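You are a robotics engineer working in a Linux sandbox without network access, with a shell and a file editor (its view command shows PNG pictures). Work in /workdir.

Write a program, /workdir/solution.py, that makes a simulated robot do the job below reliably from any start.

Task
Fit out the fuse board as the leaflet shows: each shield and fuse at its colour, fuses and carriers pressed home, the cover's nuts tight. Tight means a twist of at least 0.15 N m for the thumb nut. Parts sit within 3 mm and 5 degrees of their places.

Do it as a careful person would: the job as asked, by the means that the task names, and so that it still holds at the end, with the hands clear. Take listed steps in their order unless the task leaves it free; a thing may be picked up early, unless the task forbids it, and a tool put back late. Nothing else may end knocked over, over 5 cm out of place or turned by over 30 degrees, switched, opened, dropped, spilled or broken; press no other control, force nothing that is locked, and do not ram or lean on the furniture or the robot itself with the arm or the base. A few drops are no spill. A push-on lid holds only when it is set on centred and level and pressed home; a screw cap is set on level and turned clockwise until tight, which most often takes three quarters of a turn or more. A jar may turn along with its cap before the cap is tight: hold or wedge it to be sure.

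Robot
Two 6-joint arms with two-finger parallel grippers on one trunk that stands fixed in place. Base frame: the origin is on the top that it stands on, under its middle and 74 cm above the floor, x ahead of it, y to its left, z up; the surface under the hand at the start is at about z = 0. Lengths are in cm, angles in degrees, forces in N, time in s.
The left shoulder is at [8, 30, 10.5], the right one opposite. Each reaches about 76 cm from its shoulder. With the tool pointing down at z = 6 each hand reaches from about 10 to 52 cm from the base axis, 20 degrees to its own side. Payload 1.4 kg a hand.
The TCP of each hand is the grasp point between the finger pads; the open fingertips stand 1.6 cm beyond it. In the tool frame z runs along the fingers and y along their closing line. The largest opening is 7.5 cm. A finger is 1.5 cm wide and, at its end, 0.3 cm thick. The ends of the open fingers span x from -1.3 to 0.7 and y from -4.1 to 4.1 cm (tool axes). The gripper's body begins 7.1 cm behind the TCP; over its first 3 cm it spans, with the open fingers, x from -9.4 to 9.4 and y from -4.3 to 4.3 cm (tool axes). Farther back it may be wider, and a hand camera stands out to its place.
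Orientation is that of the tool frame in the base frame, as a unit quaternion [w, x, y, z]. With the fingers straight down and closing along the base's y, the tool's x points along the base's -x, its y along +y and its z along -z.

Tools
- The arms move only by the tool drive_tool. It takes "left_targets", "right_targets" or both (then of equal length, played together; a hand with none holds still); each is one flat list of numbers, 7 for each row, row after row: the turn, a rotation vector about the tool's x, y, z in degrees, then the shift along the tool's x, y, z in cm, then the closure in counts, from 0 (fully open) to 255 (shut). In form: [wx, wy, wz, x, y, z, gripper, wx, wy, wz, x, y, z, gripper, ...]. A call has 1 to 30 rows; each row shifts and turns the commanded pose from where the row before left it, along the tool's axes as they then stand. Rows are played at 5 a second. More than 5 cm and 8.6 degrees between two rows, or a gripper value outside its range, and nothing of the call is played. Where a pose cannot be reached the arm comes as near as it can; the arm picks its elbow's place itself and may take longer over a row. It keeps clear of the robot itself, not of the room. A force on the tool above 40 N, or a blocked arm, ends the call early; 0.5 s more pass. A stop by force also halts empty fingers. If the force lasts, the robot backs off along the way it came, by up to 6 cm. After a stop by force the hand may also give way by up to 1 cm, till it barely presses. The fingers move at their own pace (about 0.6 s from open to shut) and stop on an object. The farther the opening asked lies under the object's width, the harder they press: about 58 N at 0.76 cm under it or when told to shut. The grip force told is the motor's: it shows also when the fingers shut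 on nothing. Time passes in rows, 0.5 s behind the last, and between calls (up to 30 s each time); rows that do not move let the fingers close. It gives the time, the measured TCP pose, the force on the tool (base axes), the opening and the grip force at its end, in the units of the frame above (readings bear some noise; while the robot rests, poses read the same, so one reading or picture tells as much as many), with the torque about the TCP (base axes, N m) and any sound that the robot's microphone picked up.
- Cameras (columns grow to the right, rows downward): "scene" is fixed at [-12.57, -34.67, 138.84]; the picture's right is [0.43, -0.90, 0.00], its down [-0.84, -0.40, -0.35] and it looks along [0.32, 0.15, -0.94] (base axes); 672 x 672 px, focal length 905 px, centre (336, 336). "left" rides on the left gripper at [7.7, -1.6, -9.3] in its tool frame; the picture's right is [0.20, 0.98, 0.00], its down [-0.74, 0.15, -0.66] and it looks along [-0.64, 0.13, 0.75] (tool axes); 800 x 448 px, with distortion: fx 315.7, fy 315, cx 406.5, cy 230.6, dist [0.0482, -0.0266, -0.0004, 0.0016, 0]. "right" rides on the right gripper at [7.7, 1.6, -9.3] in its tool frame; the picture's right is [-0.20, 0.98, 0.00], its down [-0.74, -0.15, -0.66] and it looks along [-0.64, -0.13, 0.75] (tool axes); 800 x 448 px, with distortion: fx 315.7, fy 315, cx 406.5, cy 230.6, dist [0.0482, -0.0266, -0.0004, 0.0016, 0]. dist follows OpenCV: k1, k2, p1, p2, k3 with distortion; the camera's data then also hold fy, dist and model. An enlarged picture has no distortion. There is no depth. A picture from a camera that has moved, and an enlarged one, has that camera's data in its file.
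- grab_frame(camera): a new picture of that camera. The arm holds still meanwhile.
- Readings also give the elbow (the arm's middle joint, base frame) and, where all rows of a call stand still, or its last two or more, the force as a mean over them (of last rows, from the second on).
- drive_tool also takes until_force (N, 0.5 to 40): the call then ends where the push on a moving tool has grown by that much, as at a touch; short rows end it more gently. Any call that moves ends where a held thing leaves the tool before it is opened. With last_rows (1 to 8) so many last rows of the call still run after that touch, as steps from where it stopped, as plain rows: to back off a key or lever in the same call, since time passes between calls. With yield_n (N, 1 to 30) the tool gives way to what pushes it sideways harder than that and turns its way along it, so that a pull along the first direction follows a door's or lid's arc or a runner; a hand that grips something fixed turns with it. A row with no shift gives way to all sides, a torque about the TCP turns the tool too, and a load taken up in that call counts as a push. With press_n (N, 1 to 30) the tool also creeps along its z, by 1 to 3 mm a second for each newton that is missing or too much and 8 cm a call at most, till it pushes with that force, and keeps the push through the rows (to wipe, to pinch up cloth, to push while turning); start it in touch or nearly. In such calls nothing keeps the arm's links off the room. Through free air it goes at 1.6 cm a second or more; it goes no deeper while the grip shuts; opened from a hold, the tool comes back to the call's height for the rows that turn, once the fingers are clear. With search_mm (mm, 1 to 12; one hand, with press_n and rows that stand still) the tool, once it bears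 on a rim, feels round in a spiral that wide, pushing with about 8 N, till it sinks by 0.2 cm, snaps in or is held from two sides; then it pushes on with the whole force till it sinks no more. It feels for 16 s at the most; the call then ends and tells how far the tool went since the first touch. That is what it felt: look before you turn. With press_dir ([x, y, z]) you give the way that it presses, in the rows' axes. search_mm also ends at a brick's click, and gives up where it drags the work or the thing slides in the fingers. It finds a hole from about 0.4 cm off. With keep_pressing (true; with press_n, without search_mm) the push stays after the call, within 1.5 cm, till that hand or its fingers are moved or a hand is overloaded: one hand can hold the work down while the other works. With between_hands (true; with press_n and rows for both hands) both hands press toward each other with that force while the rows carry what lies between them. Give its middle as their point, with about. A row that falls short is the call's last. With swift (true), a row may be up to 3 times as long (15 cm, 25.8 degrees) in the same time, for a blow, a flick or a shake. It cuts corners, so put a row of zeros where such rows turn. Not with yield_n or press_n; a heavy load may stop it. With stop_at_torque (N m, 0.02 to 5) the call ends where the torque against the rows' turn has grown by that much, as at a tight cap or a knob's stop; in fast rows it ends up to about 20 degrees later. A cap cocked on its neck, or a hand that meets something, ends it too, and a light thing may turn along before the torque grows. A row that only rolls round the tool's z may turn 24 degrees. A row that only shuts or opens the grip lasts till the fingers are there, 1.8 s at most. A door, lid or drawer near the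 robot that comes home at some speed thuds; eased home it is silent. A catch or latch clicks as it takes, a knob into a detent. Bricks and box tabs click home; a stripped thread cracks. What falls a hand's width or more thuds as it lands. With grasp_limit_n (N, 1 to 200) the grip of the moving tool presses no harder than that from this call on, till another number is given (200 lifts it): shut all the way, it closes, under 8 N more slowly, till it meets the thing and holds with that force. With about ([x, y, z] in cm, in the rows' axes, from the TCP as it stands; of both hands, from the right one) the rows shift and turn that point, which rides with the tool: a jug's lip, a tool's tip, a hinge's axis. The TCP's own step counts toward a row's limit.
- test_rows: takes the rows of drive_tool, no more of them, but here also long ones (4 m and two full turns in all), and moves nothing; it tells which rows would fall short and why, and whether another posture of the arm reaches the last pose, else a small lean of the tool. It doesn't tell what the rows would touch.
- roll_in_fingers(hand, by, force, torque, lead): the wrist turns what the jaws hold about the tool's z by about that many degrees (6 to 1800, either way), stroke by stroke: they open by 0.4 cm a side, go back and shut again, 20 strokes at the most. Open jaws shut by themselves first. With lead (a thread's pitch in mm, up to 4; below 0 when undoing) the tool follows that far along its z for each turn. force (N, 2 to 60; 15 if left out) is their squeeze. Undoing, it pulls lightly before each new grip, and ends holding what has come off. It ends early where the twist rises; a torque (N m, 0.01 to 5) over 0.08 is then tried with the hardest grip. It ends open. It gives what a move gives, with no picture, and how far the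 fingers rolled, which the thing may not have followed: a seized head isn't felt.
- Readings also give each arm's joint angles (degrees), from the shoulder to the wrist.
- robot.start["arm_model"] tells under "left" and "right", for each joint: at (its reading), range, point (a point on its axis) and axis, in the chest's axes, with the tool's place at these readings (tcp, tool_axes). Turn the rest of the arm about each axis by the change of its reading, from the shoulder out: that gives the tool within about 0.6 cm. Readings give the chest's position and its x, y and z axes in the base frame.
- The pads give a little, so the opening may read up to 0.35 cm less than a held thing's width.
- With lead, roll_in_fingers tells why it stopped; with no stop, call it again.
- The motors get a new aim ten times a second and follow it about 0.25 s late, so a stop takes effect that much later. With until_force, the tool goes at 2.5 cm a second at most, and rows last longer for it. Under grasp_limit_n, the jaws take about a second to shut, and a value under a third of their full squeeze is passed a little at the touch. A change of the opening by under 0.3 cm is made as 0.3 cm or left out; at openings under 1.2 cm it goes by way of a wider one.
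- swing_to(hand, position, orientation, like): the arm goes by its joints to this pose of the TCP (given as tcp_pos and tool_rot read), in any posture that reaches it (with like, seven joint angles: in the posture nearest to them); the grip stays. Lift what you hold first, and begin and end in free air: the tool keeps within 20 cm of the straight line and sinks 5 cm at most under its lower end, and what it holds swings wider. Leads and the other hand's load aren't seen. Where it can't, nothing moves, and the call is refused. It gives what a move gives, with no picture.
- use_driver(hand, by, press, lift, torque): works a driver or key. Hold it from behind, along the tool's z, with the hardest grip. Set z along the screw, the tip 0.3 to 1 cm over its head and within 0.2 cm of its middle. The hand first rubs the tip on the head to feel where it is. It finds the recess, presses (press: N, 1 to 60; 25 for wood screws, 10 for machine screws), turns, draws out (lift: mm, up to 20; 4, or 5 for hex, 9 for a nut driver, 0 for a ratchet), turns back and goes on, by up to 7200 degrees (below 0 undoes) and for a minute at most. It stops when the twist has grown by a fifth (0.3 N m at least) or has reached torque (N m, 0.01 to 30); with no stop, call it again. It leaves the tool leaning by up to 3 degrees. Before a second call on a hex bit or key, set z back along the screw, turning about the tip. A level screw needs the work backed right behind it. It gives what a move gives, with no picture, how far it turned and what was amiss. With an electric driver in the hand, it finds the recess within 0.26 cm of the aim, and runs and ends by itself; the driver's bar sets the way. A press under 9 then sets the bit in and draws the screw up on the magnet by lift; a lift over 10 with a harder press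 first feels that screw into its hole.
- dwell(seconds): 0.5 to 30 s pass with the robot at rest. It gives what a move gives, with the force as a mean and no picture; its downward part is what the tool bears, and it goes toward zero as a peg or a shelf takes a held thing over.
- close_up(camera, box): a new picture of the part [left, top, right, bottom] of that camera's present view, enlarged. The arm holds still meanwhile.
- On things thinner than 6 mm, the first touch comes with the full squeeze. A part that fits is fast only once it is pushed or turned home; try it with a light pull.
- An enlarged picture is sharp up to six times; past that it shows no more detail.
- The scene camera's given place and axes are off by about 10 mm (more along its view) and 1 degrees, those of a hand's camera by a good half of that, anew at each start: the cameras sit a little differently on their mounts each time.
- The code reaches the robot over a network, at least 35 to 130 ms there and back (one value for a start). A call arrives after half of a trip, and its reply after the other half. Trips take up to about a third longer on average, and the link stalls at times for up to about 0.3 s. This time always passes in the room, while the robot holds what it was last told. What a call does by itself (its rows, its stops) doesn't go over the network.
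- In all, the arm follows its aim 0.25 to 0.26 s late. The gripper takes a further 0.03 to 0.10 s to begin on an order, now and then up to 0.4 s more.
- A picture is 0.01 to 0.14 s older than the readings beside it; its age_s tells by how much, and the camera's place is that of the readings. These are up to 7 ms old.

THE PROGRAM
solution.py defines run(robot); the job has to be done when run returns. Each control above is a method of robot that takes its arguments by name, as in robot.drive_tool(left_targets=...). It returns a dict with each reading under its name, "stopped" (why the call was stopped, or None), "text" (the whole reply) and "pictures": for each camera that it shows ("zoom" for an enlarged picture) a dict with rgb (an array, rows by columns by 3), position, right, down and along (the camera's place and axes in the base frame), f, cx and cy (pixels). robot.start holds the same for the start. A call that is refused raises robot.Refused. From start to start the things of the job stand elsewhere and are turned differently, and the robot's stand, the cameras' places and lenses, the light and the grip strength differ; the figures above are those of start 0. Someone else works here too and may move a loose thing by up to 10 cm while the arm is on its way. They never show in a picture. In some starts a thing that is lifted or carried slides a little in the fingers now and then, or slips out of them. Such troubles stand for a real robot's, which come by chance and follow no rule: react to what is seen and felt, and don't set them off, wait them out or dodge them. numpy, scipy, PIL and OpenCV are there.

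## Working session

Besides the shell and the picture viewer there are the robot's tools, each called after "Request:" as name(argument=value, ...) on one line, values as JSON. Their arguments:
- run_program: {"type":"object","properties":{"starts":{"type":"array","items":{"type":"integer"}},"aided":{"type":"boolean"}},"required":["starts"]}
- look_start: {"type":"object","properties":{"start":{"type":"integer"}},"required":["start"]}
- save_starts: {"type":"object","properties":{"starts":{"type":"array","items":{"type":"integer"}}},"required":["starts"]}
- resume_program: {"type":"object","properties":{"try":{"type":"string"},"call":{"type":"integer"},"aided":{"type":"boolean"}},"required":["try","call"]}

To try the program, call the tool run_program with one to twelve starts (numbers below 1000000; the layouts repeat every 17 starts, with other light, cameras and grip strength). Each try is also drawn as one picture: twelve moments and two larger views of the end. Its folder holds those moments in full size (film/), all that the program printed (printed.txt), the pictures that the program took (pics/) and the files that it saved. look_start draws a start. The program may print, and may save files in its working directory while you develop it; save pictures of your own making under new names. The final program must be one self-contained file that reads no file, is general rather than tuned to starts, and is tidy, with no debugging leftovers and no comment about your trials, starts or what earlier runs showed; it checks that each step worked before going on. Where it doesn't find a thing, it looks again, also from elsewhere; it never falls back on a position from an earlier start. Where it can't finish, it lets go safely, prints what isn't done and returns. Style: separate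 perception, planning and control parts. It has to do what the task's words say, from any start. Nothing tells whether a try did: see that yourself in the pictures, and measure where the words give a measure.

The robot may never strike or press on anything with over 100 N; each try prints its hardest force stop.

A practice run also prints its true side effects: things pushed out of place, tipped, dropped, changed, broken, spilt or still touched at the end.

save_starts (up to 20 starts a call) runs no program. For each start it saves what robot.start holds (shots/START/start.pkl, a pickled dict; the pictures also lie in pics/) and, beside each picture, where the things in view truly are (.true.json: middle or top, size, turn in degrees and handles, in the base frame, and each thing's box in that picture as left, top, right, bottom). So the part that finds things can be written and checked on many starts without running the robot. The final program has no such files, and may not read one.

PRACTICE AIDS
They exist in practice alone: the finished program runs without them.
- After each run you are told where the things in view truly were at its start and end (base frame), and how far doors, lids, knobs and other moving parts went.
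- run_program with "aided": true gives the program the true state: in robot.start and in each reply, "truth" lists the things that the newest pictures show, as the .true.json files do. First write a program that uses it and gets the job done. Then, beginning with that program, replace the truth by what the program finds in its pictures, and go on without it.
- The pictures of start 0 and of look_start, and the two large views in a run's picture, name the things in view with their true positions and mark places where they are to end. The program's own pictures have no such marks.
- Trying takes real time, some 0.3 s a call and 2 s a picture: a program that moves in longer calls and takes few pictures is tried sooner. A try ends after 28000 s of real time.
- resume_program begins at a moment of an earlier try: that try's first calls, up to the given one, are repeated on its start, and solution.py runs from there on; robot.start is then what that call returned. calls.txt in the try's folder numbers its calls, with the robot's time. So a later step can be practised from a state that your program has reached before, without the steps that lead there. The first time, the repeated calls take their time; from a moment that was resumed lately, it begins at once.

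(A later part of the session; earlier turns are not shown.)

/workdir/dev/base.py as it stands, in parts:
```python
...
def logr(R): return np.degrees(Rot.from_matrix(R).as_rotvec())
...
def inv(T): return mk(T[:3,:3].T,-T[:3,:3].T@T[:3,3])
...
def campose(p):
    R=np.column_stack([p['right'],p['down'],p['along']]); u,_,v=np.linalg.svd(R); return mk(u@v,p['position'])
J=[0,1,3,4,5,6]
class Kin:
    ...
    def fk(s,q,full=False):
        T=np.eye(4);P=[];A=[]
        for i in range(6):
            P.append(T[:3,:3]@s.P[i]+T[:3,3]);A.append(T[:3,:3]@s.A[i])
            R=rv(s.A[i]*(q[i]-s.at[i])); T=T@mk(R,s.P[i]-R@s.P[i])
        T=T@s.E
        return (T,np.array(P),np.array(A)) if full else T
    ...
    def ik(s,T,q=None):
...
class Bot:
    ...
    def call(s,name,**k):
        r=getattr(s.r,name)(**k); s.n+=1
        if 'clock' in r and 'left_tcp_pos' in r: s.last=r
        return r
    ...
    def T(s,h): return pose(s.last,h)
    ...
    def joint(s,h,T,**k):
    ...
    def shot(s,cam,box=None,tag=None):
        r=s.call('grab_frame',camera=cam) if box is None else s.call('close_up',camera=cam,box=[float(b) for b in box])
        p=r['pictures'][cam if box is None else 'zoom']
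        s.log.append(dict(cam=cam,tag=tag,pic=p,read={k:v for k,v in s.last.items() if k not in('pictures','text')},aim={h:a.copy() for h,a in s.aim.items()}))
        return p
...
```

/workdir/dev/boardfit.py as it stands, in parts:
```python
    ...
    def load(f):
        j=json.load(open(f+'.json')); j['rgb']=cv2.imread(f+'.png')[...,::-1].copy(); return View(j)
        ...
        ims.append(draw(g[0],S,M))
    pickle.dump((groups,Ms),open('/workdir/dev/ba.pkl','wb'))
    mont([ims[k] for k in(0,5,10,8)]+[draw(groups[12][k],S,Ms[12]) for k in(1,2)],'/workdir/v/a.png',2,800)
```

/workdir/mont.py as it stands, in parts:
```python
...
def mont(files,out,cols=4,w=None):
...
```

View /workdir/v/a.png

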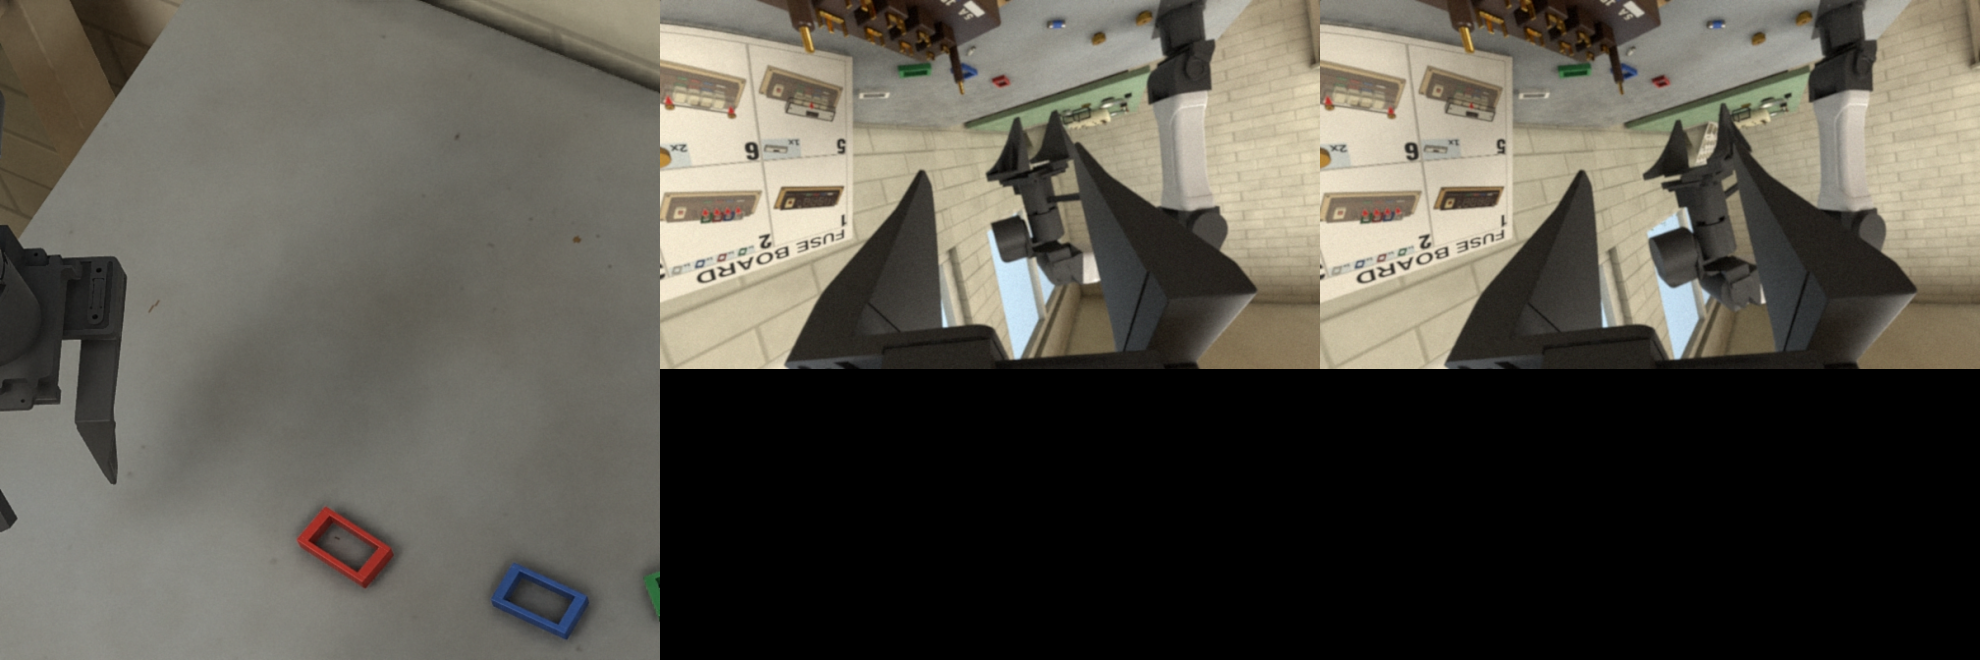

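```bash
cd /workdir
cat > /tmp/a.py <<'E'
import sys,json,glob; sys.path.insert(0,'/workdir/dev'); sys.path.insert(0,'/workdir')
from base import *; from mont import mont
ims=[]
for S in range(17):
    st=pickle.load(open(f'shots/{S}/start.pkl','rb')); p=st['pictures']['scene']; im=p['rgb'][...,::-1].copy(); T=inv(campose(p))
    def px(P): Q=T[:3,:3]@P+T[:3,3]; return tuple(int(v) for v in Q[:2]/Q[2]*p['f']+[p['cx'],p['cy']])
    for y in(30,-30):
        for a in range(0,360,6):
            for r in(30,): cv2.circle(im,px(np.array([6+r*np.cos(np.radians(a)),y+r*np.sin(np.radians(a)),0])),2,(0,255,255),-1)
    cv2.putText(im,str(S),(5,35),0,1.2,(0,0,255),3); ims.append(im); print(S,np.array(p['position']).round(),round(p['f']),np.array(st['left_tcp_pos']).round(),np.array(st['right_tcp_pos']).round())
mont(ims,'v/a.png',6,330)
E
python3 /tmp/a.py
```

```text
0 [-13. -35. 139.] 905 [39. 30. 12.] [ 40. -30.  12.]
1 [-74.  50.  89.] 855 [40. 30. 12.] [ 40. -30.  12.]
2 [ -1.   4. 110.] 806 [40. 30. 11.] [ 40. -30.  12.]
3 [-20. -21. 150.] 883 [40. 30. 12.] [ 40. -30.  12.]
4 [ -1.  14. 107.] 843 [40. 30. 11.] [ 40. -30.  12.]
5 [-15. -13. 114.] 607 [40. 30. 12.] [ 40. -30.  12.]
6 [  5.   6. 108.] 691 [40. 30. 12.] [ 40. -30.  12.]
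7 [-20. -42. 147.] 840 [40. 30. 11.] [ 40. -30.  12.]
8 [ -8. -41. 142.] 909 [40. 30. 12.] [ 40. -30.  12.]
9 [-27.  82.  41.] 693 [21. 52. 12.] [ 40. -30.  12.]
10 [ -10. -141.   87.] 923 [40. 30. 12.] [ 40. -30.  12.]
11 [-17.  60. 148.] 923 [19. 63. 11.] [ 40. -30.  12.]
12 [  9. -14. 113.] 789 [40. 30. 12.] [ 40. -30.  12.]
13 [ -6.  -4. 151.] 808 [40. 30. 12.] [ 40. -30.  12.]
14 [ -8.  41. 143.] 923 [19. 63. 11.] [ 40. -30.  12.]
15 [  2.  24. 123.] 593 [19. 63. 11.] [ 40. -30.  12.]
16 [-8. 50. 94.] 675 [40. 30. 11.] [ 40. -30.  12.]
```

View /workdir/v/a.png

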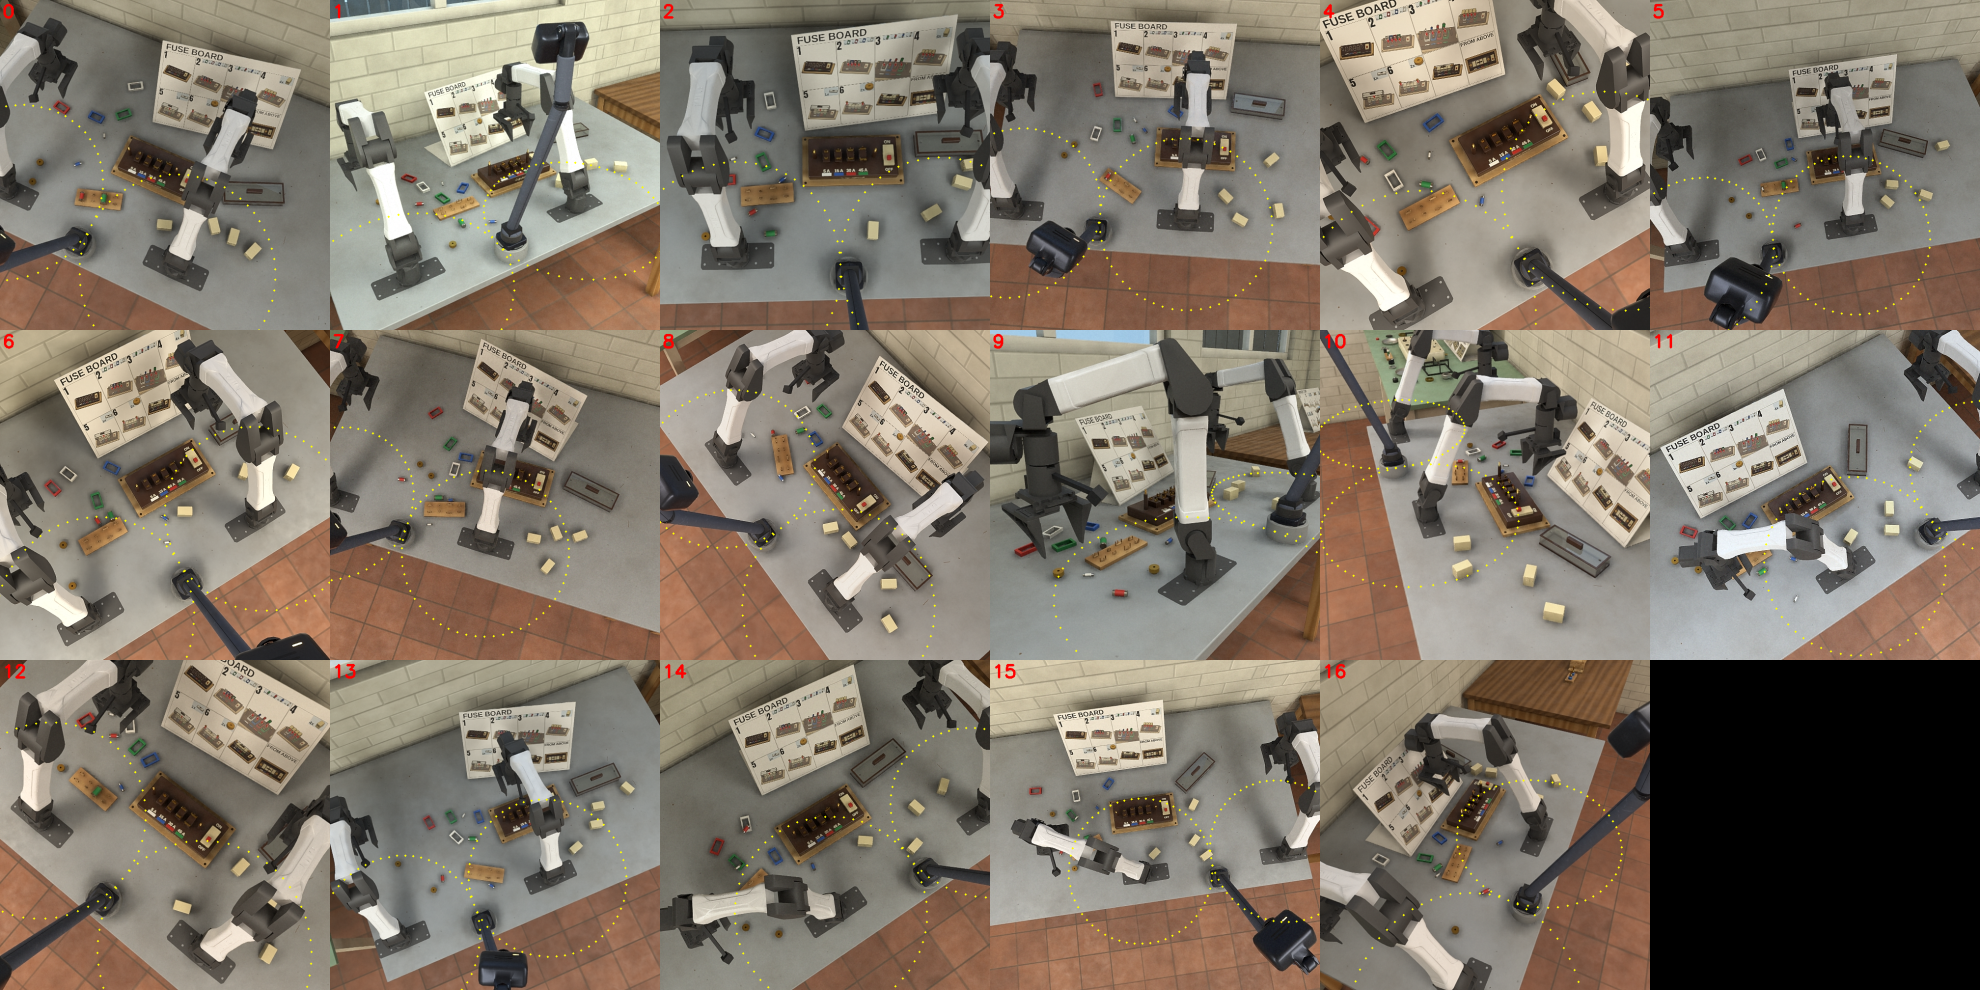

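```bash
cd /workdir/dev; python3 kcal2.py 2>&1 | grep -A1 -E "gsb|^left g |^right g " | cut -c1-260; python3 - <<'E'
import pickle,numpy as np
par,_=pickle.load(open('ba2.pkl','rb')); print({k:round(float(v),2) for k,v in par.items()})
st=pickle.load(open('/workdir/shots/2/start.pkl','rb')); print(st['arm_model']['left']); print({k:v for k,v in st['pictures']['left'].items() if k!='rgb'})
import json,glob
for S in range(17):
    j=json.load(open(glob.glob(f'/workdir/shots/{S}/**/*scene*.true.json',recursive=True)[0])); j=j if isinstance(j,list) else j.get('things',j)
    print(S,[(t['name'][0],t['centre'][2],t.get('tilt')) for t in j if 'cartridge' in t['name'] and (t['centre'][2]>.9 or (t.get('tilt') or 0)>3 and 0)],end='; ')
print(); print([t for t in j if 'rest' in t['name'] or 'nut' in t['name'] or 'cover' in t['name']])
E
```

```text
left g rms [0.08 0.09 0.09 0.17 0.28 0.16] B [ 31.24  -0.04 -90.57] dq [-0.   -0.28 -0.2   2.3   0.14  1.4 ] mount [ 0.59  0.23 -0.77  0.22 -0.01 -0.19] 
     g [-0.    0.3   0.48  1.01  0.92  0.79] s [0. 0. 0. 0. 0. 0.] b [0. 0. 0. 0. 0. 0.]
--
left gsb rms [0.04 0.04 0.06 0.15 0.28 0.12] B [ 31.36  -0.13 -90.58] dq [ 0.    0.07 -1.26  2.21  0.19  1.37] mount [ 0.59  0.27 -0.8   0.2  -0.03 -0.22] 
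     g [ 0.    0.31  0.88  1.98 -1.16 -0.02] s [-0.09  0.12  0.28  1.44 -0.5   0.04] b [-0.17 -0.07 -0.09 -0.05 -0.06 -0.07]
--
right g rms [0.1  0.06 0.17 0.18 0.22 0.17] B [ 32.47   0.22 -90.01] dq [ 0.    0.31  1.31 -0.1  -0.14 -0.75] mount [-0.06  0.45  0.04 -0.38 -0.39 -0.31] 
     g [ 0.    0.17 -0.73  3.05 -0.66 -0.55] s [0. 0. 0. 0. 0. 0.] b [0. 0. 0. 0. 0. 0.]
--
right gsb rms [0.06 0.06 0.16 0.19 0.19 0.12] B [ 32.41   0.17 -89.88] dq [ 0.    0.4   0.02 -0.62 -0.16 -0.84] mount [-0.06  0.61 -0.11 -0.47 -0.39 -0.33] 
     g [ 0.    0.05  0.67  2.35 -2.21 -0.25] s [-0.03 -0.17 -0.93  0.33 -0.39  0.04] b [-0.14 -0.05  0.03 -0.04 -0.03 -0.06]
{'zt': 4.0, 'zp': 0.94, 'lw': 1.31, 'ly0': -5.53, 'ly1': -4.7, 'px0': -12.11, 'px1': 16.93, 'py0': -7.52, 'py1': 7.48, 'bx0': -10.18, 'bx1': 14.96, 'by0': -5.79, 'by1': 5.73, 'sx0': 10.9, 'sx1': 13.9, 'sy0': -3.0, 'sy1': 2.98, 'sz': 4.91, 'pil': 8.29, 'pilr': 0.56, 'pilz': 8.43, 'str': 0.25, 'stz': 9.94, 'pw': 1.01, 'pl': 1.85, 'pz': 5.77, 'kx0': 11.8, 'kx1': 12.97, 'ky0': -1.79, 'ky1': -0.44, 'kz': 5.94, 'br': 0.46, 'pr': 0.28, 'sr': 0.12, 'ycen': 0.08}
{'at': [0.5, 25.25, 0.0, 76.13, 79.27, 89.67, 0.55], 'range': [[-148.0, 173.0], [-88.0, 118.0], [0.0, 0.0], [2.0, 175.0], [-88.0, 88.0], [2.0, 178.0], [-118.0, 118.0]], 'point': [[6.0, 30.0, -4.09], [8.0, 29.98, 0.0], [8.0, 29.98, 0.0], [19.26, 29.88, 23.88], [44.46, 29.66, 24.93], [48.33, 29.63, 17.49], [44.34, 29.64, 14.0]], 'axis': [[0.0, 0.0, -1.0], [0.0088, 1.0, 0.0], [0.0, 0.0, 0.0], [0.0088, 1.0, 0.0], [0.0088, 1.0, 0.0], [0.9999, -0.0088, -0.0112], [0.0113, 0.0057, 0.9999]], 'slides': [False, False, False, False, False, False, False], 'tcp': [39.79, 29.56, 0.95], 'tool_axes': [[-0.9999, -0.0008, 0.0113], [-0.0009, 1.0, -0.0057], [-0.0113, -0.0057, -0.9999]]}
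{'position': array([32.1 , 28.04, 20.8 ]), 'right': array([-0.2028,  0.9792, -0.0042]), 'down': array([0.7462, 0.1573, 0.6468]), 'along': array([ 0.634 ,  0.128 , -0.7627]), 'f': 315.7, 'cx': 406.5, 'cy': 230.6, 'fy': 315.0, 'dist': array([ 0.0482, -0.0266, -0.0004,  0.0016,  0.    ]), 'model': 'radial', 'age_s': 0.047}
0 [('r', 1.9, 0), ('g', 2.1, 0)]; 1 []; 2 []; 3 [('r', 1.9, 0)]; 4 []; 5 [('w', 1.3, 0), ('g', 2.1, 0)]; 6 [('g', 1.4, 20)]; 7 []; 8 [('b', 1.1, 70), ('r', 1.2, 25)]; 9 []; 10 [('r', 1.9, 0)]; 11 []; 12 [('g', 2.1, 0)]; 13 []; 14 [('w', 1.3, 1), ('r', 1.6, 0), ('g', 1.5, 26)]; 15 [('w', 1.3, 0)]; 16 []; 
[{'name': 'fuse cover', 'centre': [55.1, -55.4, 2.6], 'size': [19.2, 6.8, 5.2], 'yaw': -18.0, 'tilt': 0, 'foot_top_z': [0.0, 5.2], 'box': [247, 171, 309, 233]}, {'name': 'thumb nut', 'centre': [38.7, 20.2, 0.7], 'size': [2.1, 2.1, 1.4], 'yaw': 167.0, 'tilt': 0, 'foot_top_z': [0.0, 1.4]}, {'name': 'thumb nut', 'centre': [16.6, 15.2, 0.7], 'size': [2.1, 2.1, 1.4], 'yaw': 16.0, 'tilt': 0, 'foot_top_z': [0.0, 1.4], 'box': [267, 541, 284, 559]}]
```

```bash
mkdir -p /workdir/src; cd /workdir; cat > src/00_head.py <<'E'
"""Fits out the fuse board: shields, fuses, carriers, cover and thumb nuts, in the leaflet's order.

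The file has five parts: geometry, models, perception, planning and control, followed by the job
that ties them together. Lengths are in cm, angles in degrees, forces in N and torques in N m.
"""
import itertools
import math
from collections import namedtuple
from functools import lru_cache

import cv2
import numpy as np
from scipy.spatial import ConvexHull
from scipy.spatial.transform import Rotation

E
cat > src/10_geometry.py <<'E'

# ======================================================================================
# Geometry
# ======================================================================================

X, Y, Z = np.eye(3)
DOWN = np.diag([-1.0, 1.0, -1.0])


def unit(v):
    v = np.asarray(v, float)
    return v / np.maximum(np.linalg.norm(v, axis=-1, keepdims=True), 1e-9)


def dot(a, b):
    return (a * b).sum(-1)


def norm(v):
    return float(np.linalg.norm(v))


def wrap(angle, period=360):
    return (angle + period / 2) % period - period / 2


def bearing(v):
    return math.degrees(math.atan2(v[1], v[0]))


def turn(vector):
    """Rotation matrix of a rotation vector."""
    return cv2.Rodrigues(np.radians(np.asarray(vector, float)))[0]


def turn_of(rotation):
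    """Rotation vector of a rotation matrix."""
    return np.degrees(Rotation.from_matrix(rotation).as_rotvec())


def squared_up(rotation):
    u, _, v = np.linalg.svd(rotation)
    return u @ v


def frame(place=(0, 0, 0), rotation=None):
    pose = np.eye(4)
    pose[:3, 3] = place
    if rotation is not None:
        pose[:3, :3] = rotation
    return pose


def upright(place, yaw):
    return frame(place, turn(Z * yaw))


def inverse(pose):
    return frame(-pose[:3, :3].T @ pose[:3, 3], pose[:3, :3].T)


def carry(pose, points):
    return np.asarray(points, float) @ pose[:3, :3].T + pose[:3, 3]


def shifted(pose, shift):
    return frame(pose[:3, 3] + shift, pose[:3, :3])


def raised(pose, height):
    return shifted(pose, Z * height)


def stepped(pose, step):
    """The pose after a shift and a turn (six numbers) along its own axes."""
    return pose @ frame(step[:3], turn(step[3:]))


def step_between(first, second):
    change = inverse(first) @ second
    return np.r_[change[:3, 3], turn_of(change[:3, :3])]


def blend(first, second, share):
    return stepped(first, step_between(first, second) * share)


def tool_turn(yaw, pitch=0, roll=0):
    """Fingers down, turned by yaw, then leant about the closing line (pitch) and across it (roll)."""
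    return turn(Z * yaw) @ DOWN @ turn(Y * pitch) @ turn(X * roll)


class Solid:
    """A convex body, given by its corners and by the planes of its faces."""

    def __init__(self, corners, planes=None):
        self.corners = np.asarray(corners, float)
        if planes is None:
            planes = np.unique(ConvexHull(self.corners).equations.round(6), axis=0)
        self.planes = planes
        self.middle = self.corners.mean(0)
        self.radius = np.linalg.norm(self.corners - self.middle, axis=1).max()

    @classmethod
    def box(cls, low, high):
        planes = np.c_[np.vstack([np.eye(3), -np.eye(3)]), np.r_[-np.array(high), low]]
        return cls(list(itertools.product(*zip(low, high))), planes)

    @classmethod
    def rod(cls, start, end, radius):
        rim = radius * circle(np.subtract(end, start), 12)
        return cls(np.vstack([rim + start, rim + end]))

    def at(self, pose):
        normals = self.planes[:, :3] @ pose[:3, :3].T
        return Solid(carry(pose, self.corners), np.c_[normals, self.planes[:, 3] - normals @ pose[:3, 3]])

    def depths(self, points):
        """How far points lie outside the body; negative inside."""
        return (points @ self.planes[:, :3].T + self.planes[:, 3]).max(1)

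    def hides(self, eye, points, grow=0.0):
        """Whether the body, grown a little, lies between the eye and each point."""
        room = grow - self.planes[:, 3] - self.planes[:, :3] @ eye
        rate = (points - eye) @ self.planes[:, :3].T
        rate[rate == 0] = 1e-12
        share = room / rate
        enter = np.where(rate < 0, share, 0).max(1)
        leave = np.where(rate > 0, share, 1).min(1)
        return enter < np.minimum(leave, 1)


def circle(axis, count):
    """Unit vectors spread evenly round an axis."""
    axis = unit(axis)
    first = unit(np.cross(axis, (0.6, 0.48, 0.64)))
    angles = np.arange(count)[:, None] * 2 * np.pi / count
    return first * np.cos(angles) + np.cross(axis, first) * np.sin(angles)


def hidden(solids, eye, points, grow=0.0):
    covered = np.zeros(len(points), bool)
    for solid in solids:
        covered |= solid.hides(eye, points, grow)
    return covered


def clearance(points, solids, enough=3.0):
    """The least distance from points to bodies, as far as it is under enough."""
    least = enough
    for solid in solids:
        near = points[np.abs(points - solid.middle).max(1) < solid.radius + enough]
        if len(near):
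            least = min(least, solid.depths(near).min())
    return least

E
cat > src/20_shape.py <<'E'

# ======================================================================================
# Models: the shapes of the things and of the hand, and the arm's kinematics
# ======================================================================================

ANY = (0, 0, 0)
EDGE, PAINT, FLANK = 0, 1, 2
Outline = namedtuple("Outline", "index points outward")


class Shape:
    """A thing as a camera sees it: samples along its edges, and the bodies that it is made of.

    A sample knows the normals of the two faces that meet in it, how round the edge is there, and
    which way the colour changes from the outside to the inside (ANY where that isn't known).
    """

    def __init__(self):
        self.solids = []
        self.table = np.zeros((0, 18))

    def add(self, points, along, face, side, radius, style, step, weight=1.0):
        parts = [(along, 3), (face, 3), (side, 3), (unit(step), 3), (radius, 1), (style, 1), (weight, 1)]
        columns = [np.broadcast_to(np.asarray(value, float), (len(points), width)) for value, width in parts]
        self.table = np.vstack([self.table, np.hstack([points] + columns)])
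        self.points, self.along, self.face, self.side, self.step = np.split(self.table[:, :15], 5, axis=1)
        self.radius, self.style, self.weight = self.table[:, 15:].T

    def edge(self, start, end, face, side, count, step, radius=0.0, style=EDGE, weight=1.0):
        along = unit(np.subtract(end, start))
        points = np.linspace(start + along * 0.1, end - along * 0.1, count)
        self.add(points, along, face, side, radius, style, step, weight)

    def patch(self, low, high, z, counts, step, facing=1):
        """A level rectangle that is painted on a face or, facing inward (-1), cut out of it."""
        for y, side in ((low[1], -Y), (high[1], Y)):
            self.edge((low[0], y, z), (high[0], y, z), Z, side * facing, counts[0], step, style=PAINT)
        for x, side in ((low[0], -X), (high[0], X)):
            self.edge((x, low[1], z), (x, high[1], z), Z, side * facing, counts[1], step, style=PAINT)

    def box(self, low, high, counts, step, radius=0.0, foot=True, solid=True, weight=1.0):
        low, high = np.array(low, float), np.array(high, float)
        if solid:
            self.solids.append(Solid.box(low + 0.25 * radius, high - 0.25 * radius))
        half, axes = (high - low) / 2 - radius, np.eye(3)
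        for k, first, second in itertools.product(range(3), (-1, 1), (-1, 1)):
            face, side = axes[(k + 1) % 3] * first, axes[(k + 2) % 3] * second
            if counts[k] and (foot or (face + side)[2] >= 0):
                middle, reach = (low + high) / 2 + (face + side) * half, axes[k] * half
                self.edge(middle - reach, middle + reach, face, side, counts[k], step, radius, EDGE, weight)

    def rim(self, centre, axis, size, count, step, radius=0.0, style=EDGE, facing=1, weight=1.0):
        spokes = circle(axis, count)
        points = centre + spokes * (size - radius * facing) - axis * radius
        self.add(points, np.cross(axis, spokes), axis, spokes * facing, radius, style, step, weight)

    def band(self, centre, axis, size, count, step):
        """A line round a rod where its colour changes."""
        spokes = circle(axis, count)
        self.add(centre + spokes * size, np.cross(axis, spokes), spokes, axis, 0, PAINT, step)

    def rod(self, start, end, size, count, step, weight=1.0):
        self.edge(start, end, ANY, ANY, count, step, size, FLANK, weight)
        self.edge(end, start, ANY, ANY, count, step, size, FLANK, weight)
        self.solids.append(Solid.rod(start, end, size))

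    def outline(self, eye):
        """The samples that show as a contour from an eye, given in the shape's own frame."""
        sight = unit(eye - self.points)
        on_face, on_side = dot(sight, self.face), dot(sight, self.side)
        outward = unit(np.cross(self.along, sight))
        lean = np.where(self.style == PAINT, dot(outward, self.side), dot(outward, self.face + self.side))
        outward *= np.where((self.style != FLANK) & (lean < 0), -1, 1)[:, None]
        back = sight - self.along * dot(sight, self.along)[:, None]
        share = np.clip(self.radius / norm(eye) / np.maximum(np.linalg.norm(back, axis=1), 0.05), 0, 0.9)[:, None]
        points = self.points + self.radius[:, None] * (outward * np.sqrt(1 - share ** 2) + unit(back) * share)
        contour = (np.maximum(on_face, on_side) > 0.05) & (np.minimum(on_face, on_side) <= 0)
        index = np.flatnonzero(np.select([self.style == EDGE, self.style == PAINT], [contour, on_face > 0.1], True))
        index = index[~hidden(self.solids, eye, points[index] + outward[index] * 0.03, -0.02)]
        return Outline(index, points[index], outward[index])

    def bodies(self, pose):
        return [solid.at(pose) for solid in self.solids]

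E
cat > src/22_things.py <<'E'

COLOURS = ("white", "blue", "red", "green")
TINTS = {"white": (1, 1, 1), "blue": (-0.5, -0.3, 0.8), "red": (0.8, -0.45, -0.4), "green": (-0.6, 0.7, -0.3),
         "cream": (0.6, 0.55, -0.3), "brass": (0.5, 0.1, -0.85), "wood": (0.5, 0.0, -0.85), "dark": (-1, -1, -1)}

# The board's frame: the origin on the table under the middle of the slots, x from white to green.
SLOT_PITCH = 3.4
BOARD_TOP = 4.0
PEDESTAL_TOP = 5.7
STUD_X = 8.3
PILLAR_TOP = 8.43
STUD_TOP = 9.94

SHIELD_HALF = np.array([1.45, 2.65, 0.5])
CARRIER_HALF = np.array([1.355, 2.3, 1.6])
COVER_HALF = np.array([9.6, 3.4, 2.6])
NUT_HALF = np.array([1.05, 1.05, 0.7])
REST_HALF = np.array([7.5, 2.8, 1.15])
FUSE_SIZES = {"white": (0.3175, 1.15), "blue": (0.52, 1.3), "red": (0.635, 1.45), "green": (0.835, 1.75)}


def slot_x(slot):
    return (slot - 1.5) * SLOT_PITCH


@lru_cache(None)
def board_shape():
    shape = Shape()
    for slot, step in enumerate([(1, 1, 1), (-0.1, 0.35, 0.93), (1, 0, 0), (-0.2, 0.95, 0.2)]):
        x = slot_x(slot)
        shape.patch((x - 1.3, -5.52), (x + 1.3, -4.71), BOARD_TOP + 0.02, (12, 4), step)
        shape.box((x - 1, -1.9, BOARD_TOP - 1), (x + 1, 1.9, PEDESTAL_TOP), (5, 8, 0), ANY, 0.2, False, weight=0.3)
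    shape.box((-12.11, -7.5, 0), (16.93, 7.5, 0.94), (40, 24, 2), (0.3, -0.2, -0.9), 0.15)
    shape.box((-10.18, -5.76, 0.94), (14.96, 5.76, BOARD_TOP), (40, 20, 4), (-1, -0.9, -0.6), 0.46)
    shape.box((10.9, -3, BOARD_TOP), (13.9, 3, 4.91), (8, 16, 2), (1, 1, 0.8), 0.12)
    shape.box((11.8, -1.79, 4.91), (12.97, -0.44, 5.94), (4, 4, 2), (0, -1, -0.8), 0.15)
    for x in (-STUD_X, STUD_X):
        shape.rod((x, 0, BOARD_TOP), (x, 0, PILLAR_TOP), 0.56, 10, ANY)
        shape.rim((x, 0, PILLAR_TOP), Z, 0.56, 16, ANY, 0.05)
        shape.rod((x, 0, PILLAR_TOP), (x, 0, STUD_TOP - 0.1), 0.25, 6, ANY)
    return shape


@lru_cache(None)
def shield_shape(colour):
    shape, step = Shape(), TINTS[colour]
    (width, length, height), inner_width, inner_length, radius = SHIELD_HALF, 1.07, 1.97, 0.08
    shape.box(-SHIELD_HALF, SHIELD_HALF, (12, 20, 4), step, radius, solid=False)
    for sign in (-1, 1):
        xs, ys = sorted((sign * inner_width, sign * width)), sorted((sign * inner_length, sign * length))
        shape.solids.append(Solid.box((xs[0], -length, -height), (xs[1], length, height)))
        shape.solids.append(Solid.box((-width, ys[0], -height), (width, ys[1], height)))
        x, y = sign * (inner_width + radius), sign * (inner_length + radius)
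        for up in (-1, 1):
            z = up * (height - radius)
            shape.edge((x, -inner_length, z), (x, inner_length, z), Z * up, -X * sign, 14, step, radius)
            shape.edge((-inner_width, y, z), (inner_width, y, z), Z * up, -Y * sign, 8, step, radius)
    return shape


@lru_cache(None)
def fuse_shape(colour):
    shape, step = Shape(), TINTS[colour]
    radius, length = FUSE_SIZES[colour]
    body = length - 0.5
    shape.rod(-Y * body, Y * body, radius - 0.02, 14, step)
    for way in (-Y, Y):
        shape.rod(way * body, way * length, radius, 3, ANY, 0.5)
        shape.rim(way * length, way, radius, 24, ANY, 0.05, weight=0.5)
        shape.band(way * body, way, radius, 28, step)
    return shape


@lru_cache(None)
def carrier_shape():
    shape = Shape()
    shape.box(-CARRIER_HALF, CARRIER_HALF, (12, 20, 14), TINTS["cream"], 0.08)
    return shape


@lru_cache(None)
def cover_shape():
    shape, step, top = Shape(), (-0.3, -0.68, -0.68), 0.75
    length, width, height = COVER_HALF
    shape.box((-length, -width, top - 0.1), (length, width, top), (40, 14, 0), step, solid=False)
    shape.patch((0.55 - length, 0.55 - width), (length - 0.55, width - 0.55), top, (36, 12), step, -1)
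    shape.box((-2.4, -0.55, top), (2.4, 0.55, height), (14, 4, 4), step, 0.15)
    return shape


@lru_cache(None)
def nut_shape():
    shape, step = Shape(), TINTS["brass"]
    radius, _, height = NUT_HALF
    shape.rod(-Z * 0.2, Z * height, radius, 6, step)
    shape.rim(Z * height, Z, radius, 36, step, 0.05)
    shape.rim(-Z * 0.2, -Z, radius, 36, step, 0.05)
    return shape


@lru_cache(None)
def rest_shape():
    shape = Shape()
    length, width, height = REST_HALF
    shape.box(-REST_HALF, (length, width, 1.1 - height), (30, 12, 2), TINTS["wood"], 0.1)
    return shape


@lru_cache(None)
def leaflet_shape():
    """The leaflet stands like a tent; its printed face looks along -y."""
    shape = Shape()
    half, foot, top = 21.0, 9.65, np.array([0, 3.6, 26.5])
    low, rise = np.array([0, -foot, 0]), unit(top + Y * foot)
    facing = np.cross(X, rise)
    shape.edge(low - X * half, low + X * half, facing, -rise, 60, (1, 1, 0.7), style=PAINT)
    for side in (-X, X):
        shape.edge(low + side * half, low + side * half + rise * 16, facing, side, 20, (1, 1, 0.7), style=PAINT)
    shape.solids.append(Solid([corner + side * half for corner in (low, top, Y * foot) for side in (-X, X)]))
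    return shape


# A finger in the tool frame, from its tip back: z, x of its front edge, x of its back edge, thickness.
FINGER = np.array([(1.62, 0.71, -0.65, 0.3), (-1.19, 0.7, -2.85, 0.77), (-4.5, 0.76, -5.4, 2.13),
                   (-7.1, 0.76, -7.4, 2.13)])
FINGERTIP = FINGER[0, 0]
WIDEST = 7.5


@lru_cache(64)
def finger_shape(opening):
    shape, step = Shape(), TINTS["dark"]
    for sign in (-1, 1):
        def at(x, thickness, z):
            return np.array([x, sign * (opening / 2 + thickness), z])

        inward = -Y * sign
        shape.edge(at(0.71, 0, 1.4), at(0.65, 0, -1), inward, X, 12, step)
        shape.edge(at(0.45, 0, 1.6), at(-0.8, 0, 1.43), inward, Z, 8, step)
        shape.edge(at(-0.8, 0, 1.38), at(-5.03, 0.17, -4), inward, unit((-1, 0, 0.6)), 30, step)
        shape.edge(at(0.7, 0.32, 1.4), at(0.72, 0.77, -1.19), unit((0, sign, 0.2)), X, 16, step)
        shape.edge(at(0.72, 0.77, -1.19), at(0.76, 2.13, -4.5), unit((0, sign, 0.4)), X, 16, step)
    return shape


@lru_cache(64)
def hand_solids(opening):
    """The fingers and the gripper's body in the tool frame, for what they hide from a camera."""
    solids = [Solid.box((-9.4, -4.3, -22), (1.0, 4.3, -7.1))]
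    for sign, pair in itertools.product((-1, 1), zip(FINGER, FINGER[1:])):
        solids.append(Solid([(x, sign * (opening / 2 + out), z) for z, front, back, thickness in pair
                             for x in (front, back) for out in (0, thickness)]))
    return solids


@lru_cache(64)
def finger_points(opening):
    """Points on the fingers' surface, close together near the tips."""
    points = []
    for z in (FINGERTIP, 1.2, 0.7, 0.1, -0.5, -1.2, -2, -3, -4, -5, -6):
        front, back, thickness = (np.interp(-z, -FINGER[:, 0], FINGER[:, k]) for k in (1, 2, 3))
        points += [(x, sign * (opening / 2 + out), z) for x in np.linspace(back, front, 3 + int((front - back) / 0.9))
                   for out in (0, thickness) for sign in (-1, 1)]
    return np.array(points)


def grid(*ranges):
    return np.array(list(itertools.product(*ranges)), float)


def body_points(camera):
    """Points on the gripper's body and on the camera that rides at the given place."""
    body = grid(np.linspace(-9.4, 0.8, 7), np.linspace(-4.3, 4.3, 6), (-7.1, -10))
    wrist = grid((-8.4, -4.4, -0.4), (-4, 0, 4), (-14, -18, -22, -26))
    lens = grid((-1.7, 0, 1.7), (-1.7, 0, 1.7), (-2, 0, 2)) + camera
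    return np.vstack([body, wrist, lens, np.linspace((0, 0, -12), camera, 6)])

E
cat > src/24_kinematics.py <<'E'

JOINTS = [0, 1, 3, 4, 5, 6]
STIFFNESS = np.radians([80, 80, 80, 10, 10, 10])    # N m for each degree that a joint trails its aim


class Kinematics:
    """The nominal chain of one arm, as robot.start tells it."""

    def __init__(self, start, side):
        model, chest = start["arm_model"][side], np.array(start["chest position"])
        self.home = np.array(model["at"])[JOINTS]
        self.limits = np.array(model["range"])[JOINTS]
        self.points = np.array(model["point"])[JOINTS] + chest
        self.axes = unit(np.array(model["axis"])[JOINTS])
        self.tool = frame(np.array(model["tcp"]) + chest, squared_up(np.array(model["tool_axes"]).T))
        self.foot = self.points[0] * (1, 1, 0)

    def chain(self, joints):
        """The tool's pose, and a point on and the direction of each joint's axis."""
        rotation, shift, points, axes = np.eye(3), np.zeros(3), [], []
        for point, axis, angle in zip(self.points, self.axes, joints - self.home):
            points.append(rotation @ point + shift)
            axes.append(rotation @ axis)
            rotation = rotation @ turn(axis * angle)
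            shift = points[-1] - rotation @ point
        return frame(shift, rotation) @ self.tool, np.array(points), np.array(axes)

    def pose(self, joints):
        return self.chain(joints)[0]

    def jacobian(self, joints, point=None):
        """The tool's pose, and how a point that rides on it shifts and turns with each joint."""
        pose, points, axes = self.chain(joints)
        lever = (pose[:3, 3] if point is None else point) - points
        return pose, np.vstack([np.radians(np.cross(axes, lever)).T, axes.T])

    def solve(self, pose, joints=None):
        """The joint angles for a pose, whatever their limits; None where the arm is too short."""
        if joints is None:
            azimuth = bearing(carry(pose, (-4.4, 0, -16.5)) - self.foot)
            roll = wrap(bearing(pose[:3, 1]) - 90 - azimuth)
            joints = np.array([azimuth * self.axes[0, 2], 25, 85, 70, 90, roll * self.axes[5, 2]])
        for _ in range(16):
            now, jacobian = self.jacobian(joints)
            turning = np.degrees(cv2.Rodrigues(pose[:3, :3] @ now[:3, :3].T)[0].ravel())
            error = np.r_[pose[:3, 3] - now[:3, 3], turning]
            if np.abs(error).max() < 2e-3:
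                return joints
            step = np.linalg.solve(jacobian.T @ jacobian + 1e-5 * np.eye(6), jacobian.T @ error)
            joints = joints + step * min(1, 30 / np.abs(step).max())
        return None

    def margin(self, joints):
        """Degrees to the nearest joint limit, counting a stretched elbow as one."""
        if joints is None:
            return -90.0
        return min((joints - self.limits[:, 0]).min(), (self.limits[:, 1] - joints).min(), joints[2] - 22)

    def loads(self, joints):
        """The arm's own weight as a torque on each joint, in rough units."""
        pose, points, axes = self.chain(joints)
        masses = [((points[1] + points[2]) / 2, 1.0, 1), ((points[2] + points[3]) / 2, 1.0, 2),
                  (points[4], 0.5, 3), ((points[5] + pose[:3, 3]) / 2, 0.7, 5)]
        loads = np.zeros(6)
        for place, mass, last in masses:
            loads[:last + 1] += mass * dot(np.cross(place - points, -Z), axes)[:last + 1] / 30
        return loads

E
python3 - <<'E'
import sys; sys.path.insert(0,'/workdir/dev')
from base import *
for S in(0,1,5,9,14):
    st=pickle.load(open(f'/workdir/shots/{S}/start.pkl','rb'))
    for h in('left','right'):
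        X=inv(pose(st,h))@campose(st['pictures'][h]); print(S,h,X[:3,3],logr(X[:3,:3]),st['pictures'][h]['f'],end=' | ')
    print()
K=Kin(st,'right')
for q3 in(2,10,15,20,25,30,40):
    T,P,A=K.fk(np.array([0,60,q3,0,90,0]),True); print(q3,np.linalg.norm(P[3]-P[1]).round(1),end='; ')
E
```

```text
0 left [ 7.75 -1.68 -9.25] [-34.52 -27.98  74.69] 315.7 | 0 right [ 7.69  1.67 -9.43] [-29.59 -36.32  96.83] 315.7 | 
1 left [ 7.76 -1.53 -9.24] [-34.3  -27.87  74.7 ] 315.7 | 1 right [ 7.78  1.56 -9.4 ] [-29.41 -36.1   96.84] 315.7 | 
5 left [ 7.79 -1.62 -9.23] [-34.37 -27.9   74.83] 315.7 | 5 right [ 7.71  1.59 -9.4 ] [-29.39 -36.28  96.88] 315.7 | 
9 left [ 7.82 -1.57 -9.22] [-34.31 -28.14  74.67] 315.7 | 9 right [ 7.76  1.55 -9.43] [-29.5  -36.42  96.66] 315.7 | 
14 left [ 7.78 -1.66 -9.25] [-34.52 -28.09  74.77] 315.7 | 14 right [ 8.03  1.72 -9.1 ] [-29.6  -36.29  96.79] 315.7 | 
2 51.4; 10 51.6; 15 51.6; 20 51.5; 25 51.4; 30 51.1; 40 50.3; 
```

```bash
cd /workdir; python3 - <<'E'
import sys; sys.path.insert(0,'/workdir/dev')
from base import *
L=pickle.load(open('/workdir/runs/006_start2/log.pkl','rb')); st=pickle.load(open('/workdir/shots/2/start.pkl','rb'))
np.set_printoptions(precision=3)
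for h in('left','right'):
    K=Kin(st,h); D=[];Xs=[];dq=[]
    for l in L:
        if l['cam']!=h: continue
        qr=np.array(l['read'][h+'_joint angles'])[J]; T=pose(l['read'],h); E=inv(K.fk(qr))@T; D.append(np.r_[E[:3,3],logr(E[:3,:3])]); X=inv(T)@campose(l['pic']); Xs.append(np.r_[X[:3,3],logr(X[:3,:3])]); dq.append(K.ik(T,qr)-qr)
    print(h,'fk err',np.mean(D,0),np.std(D,0),'\n  X',np.mean(Xs,0),np.std(Xs,0),'\n  dq',np.mean(dq,0),np.std(dq,0))
print(L[3]['read'].keys()); print(L[3]['pic']['right'],L[3]['pic']['position'])
E
```

```text
left fk err [-0.007  0.006  0.005 -0.009  0.005  0.012] [0.022 0.025 0.026 0.069 0.059 0.055] 
  X [  7.799  -1.59   -9.26  -34.305 -28.     74.725] [0.047 0.065 0.021 0.075 0.092 0.059] 
  dq [-0.008  0.01  -0.008 -0.012  0.005 -0.015] [0.036 0.061 0.088 0.081 0.062 0.051]
right fk err [-0.006  0.003 -0.009 -0.011 -0.001 -0.002] [0.021 0.022 0.027 0.057 0.054 0.068] 
  X [  7.758   1.602  -9.426 -29.487 -36.244  96.868] [0.051 0.03  0.018 0.047 0.096 0.061] 
  dq [-0.006 -0.001 -0.021  0.004 -0.013 -0.008] [0.032 0.061 0.092 0.074 0.047 0.06 ]
dict_keys(['stopped', 'clock', 'left_tcp_pos', 'left_tool_rot', 'left_ft_force', 'left_wrist_torque', 'left_grip_width', 'left_finger_force', 'left_joint angles', 'left_elbow', 'right_tcp_pos', 'right_tool_rot', 'right_ft_force', 'right_wrist_torque', 'right_grip_width', 'right_finger_force', 'right_joint angles', 'right_elbow', "right joints allow a turn about the tool's z of", 'chest position', 'chest axes'])
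[-0.7   -0.709 -0.09 ] [ 33.86 -10.62  22.51]
```

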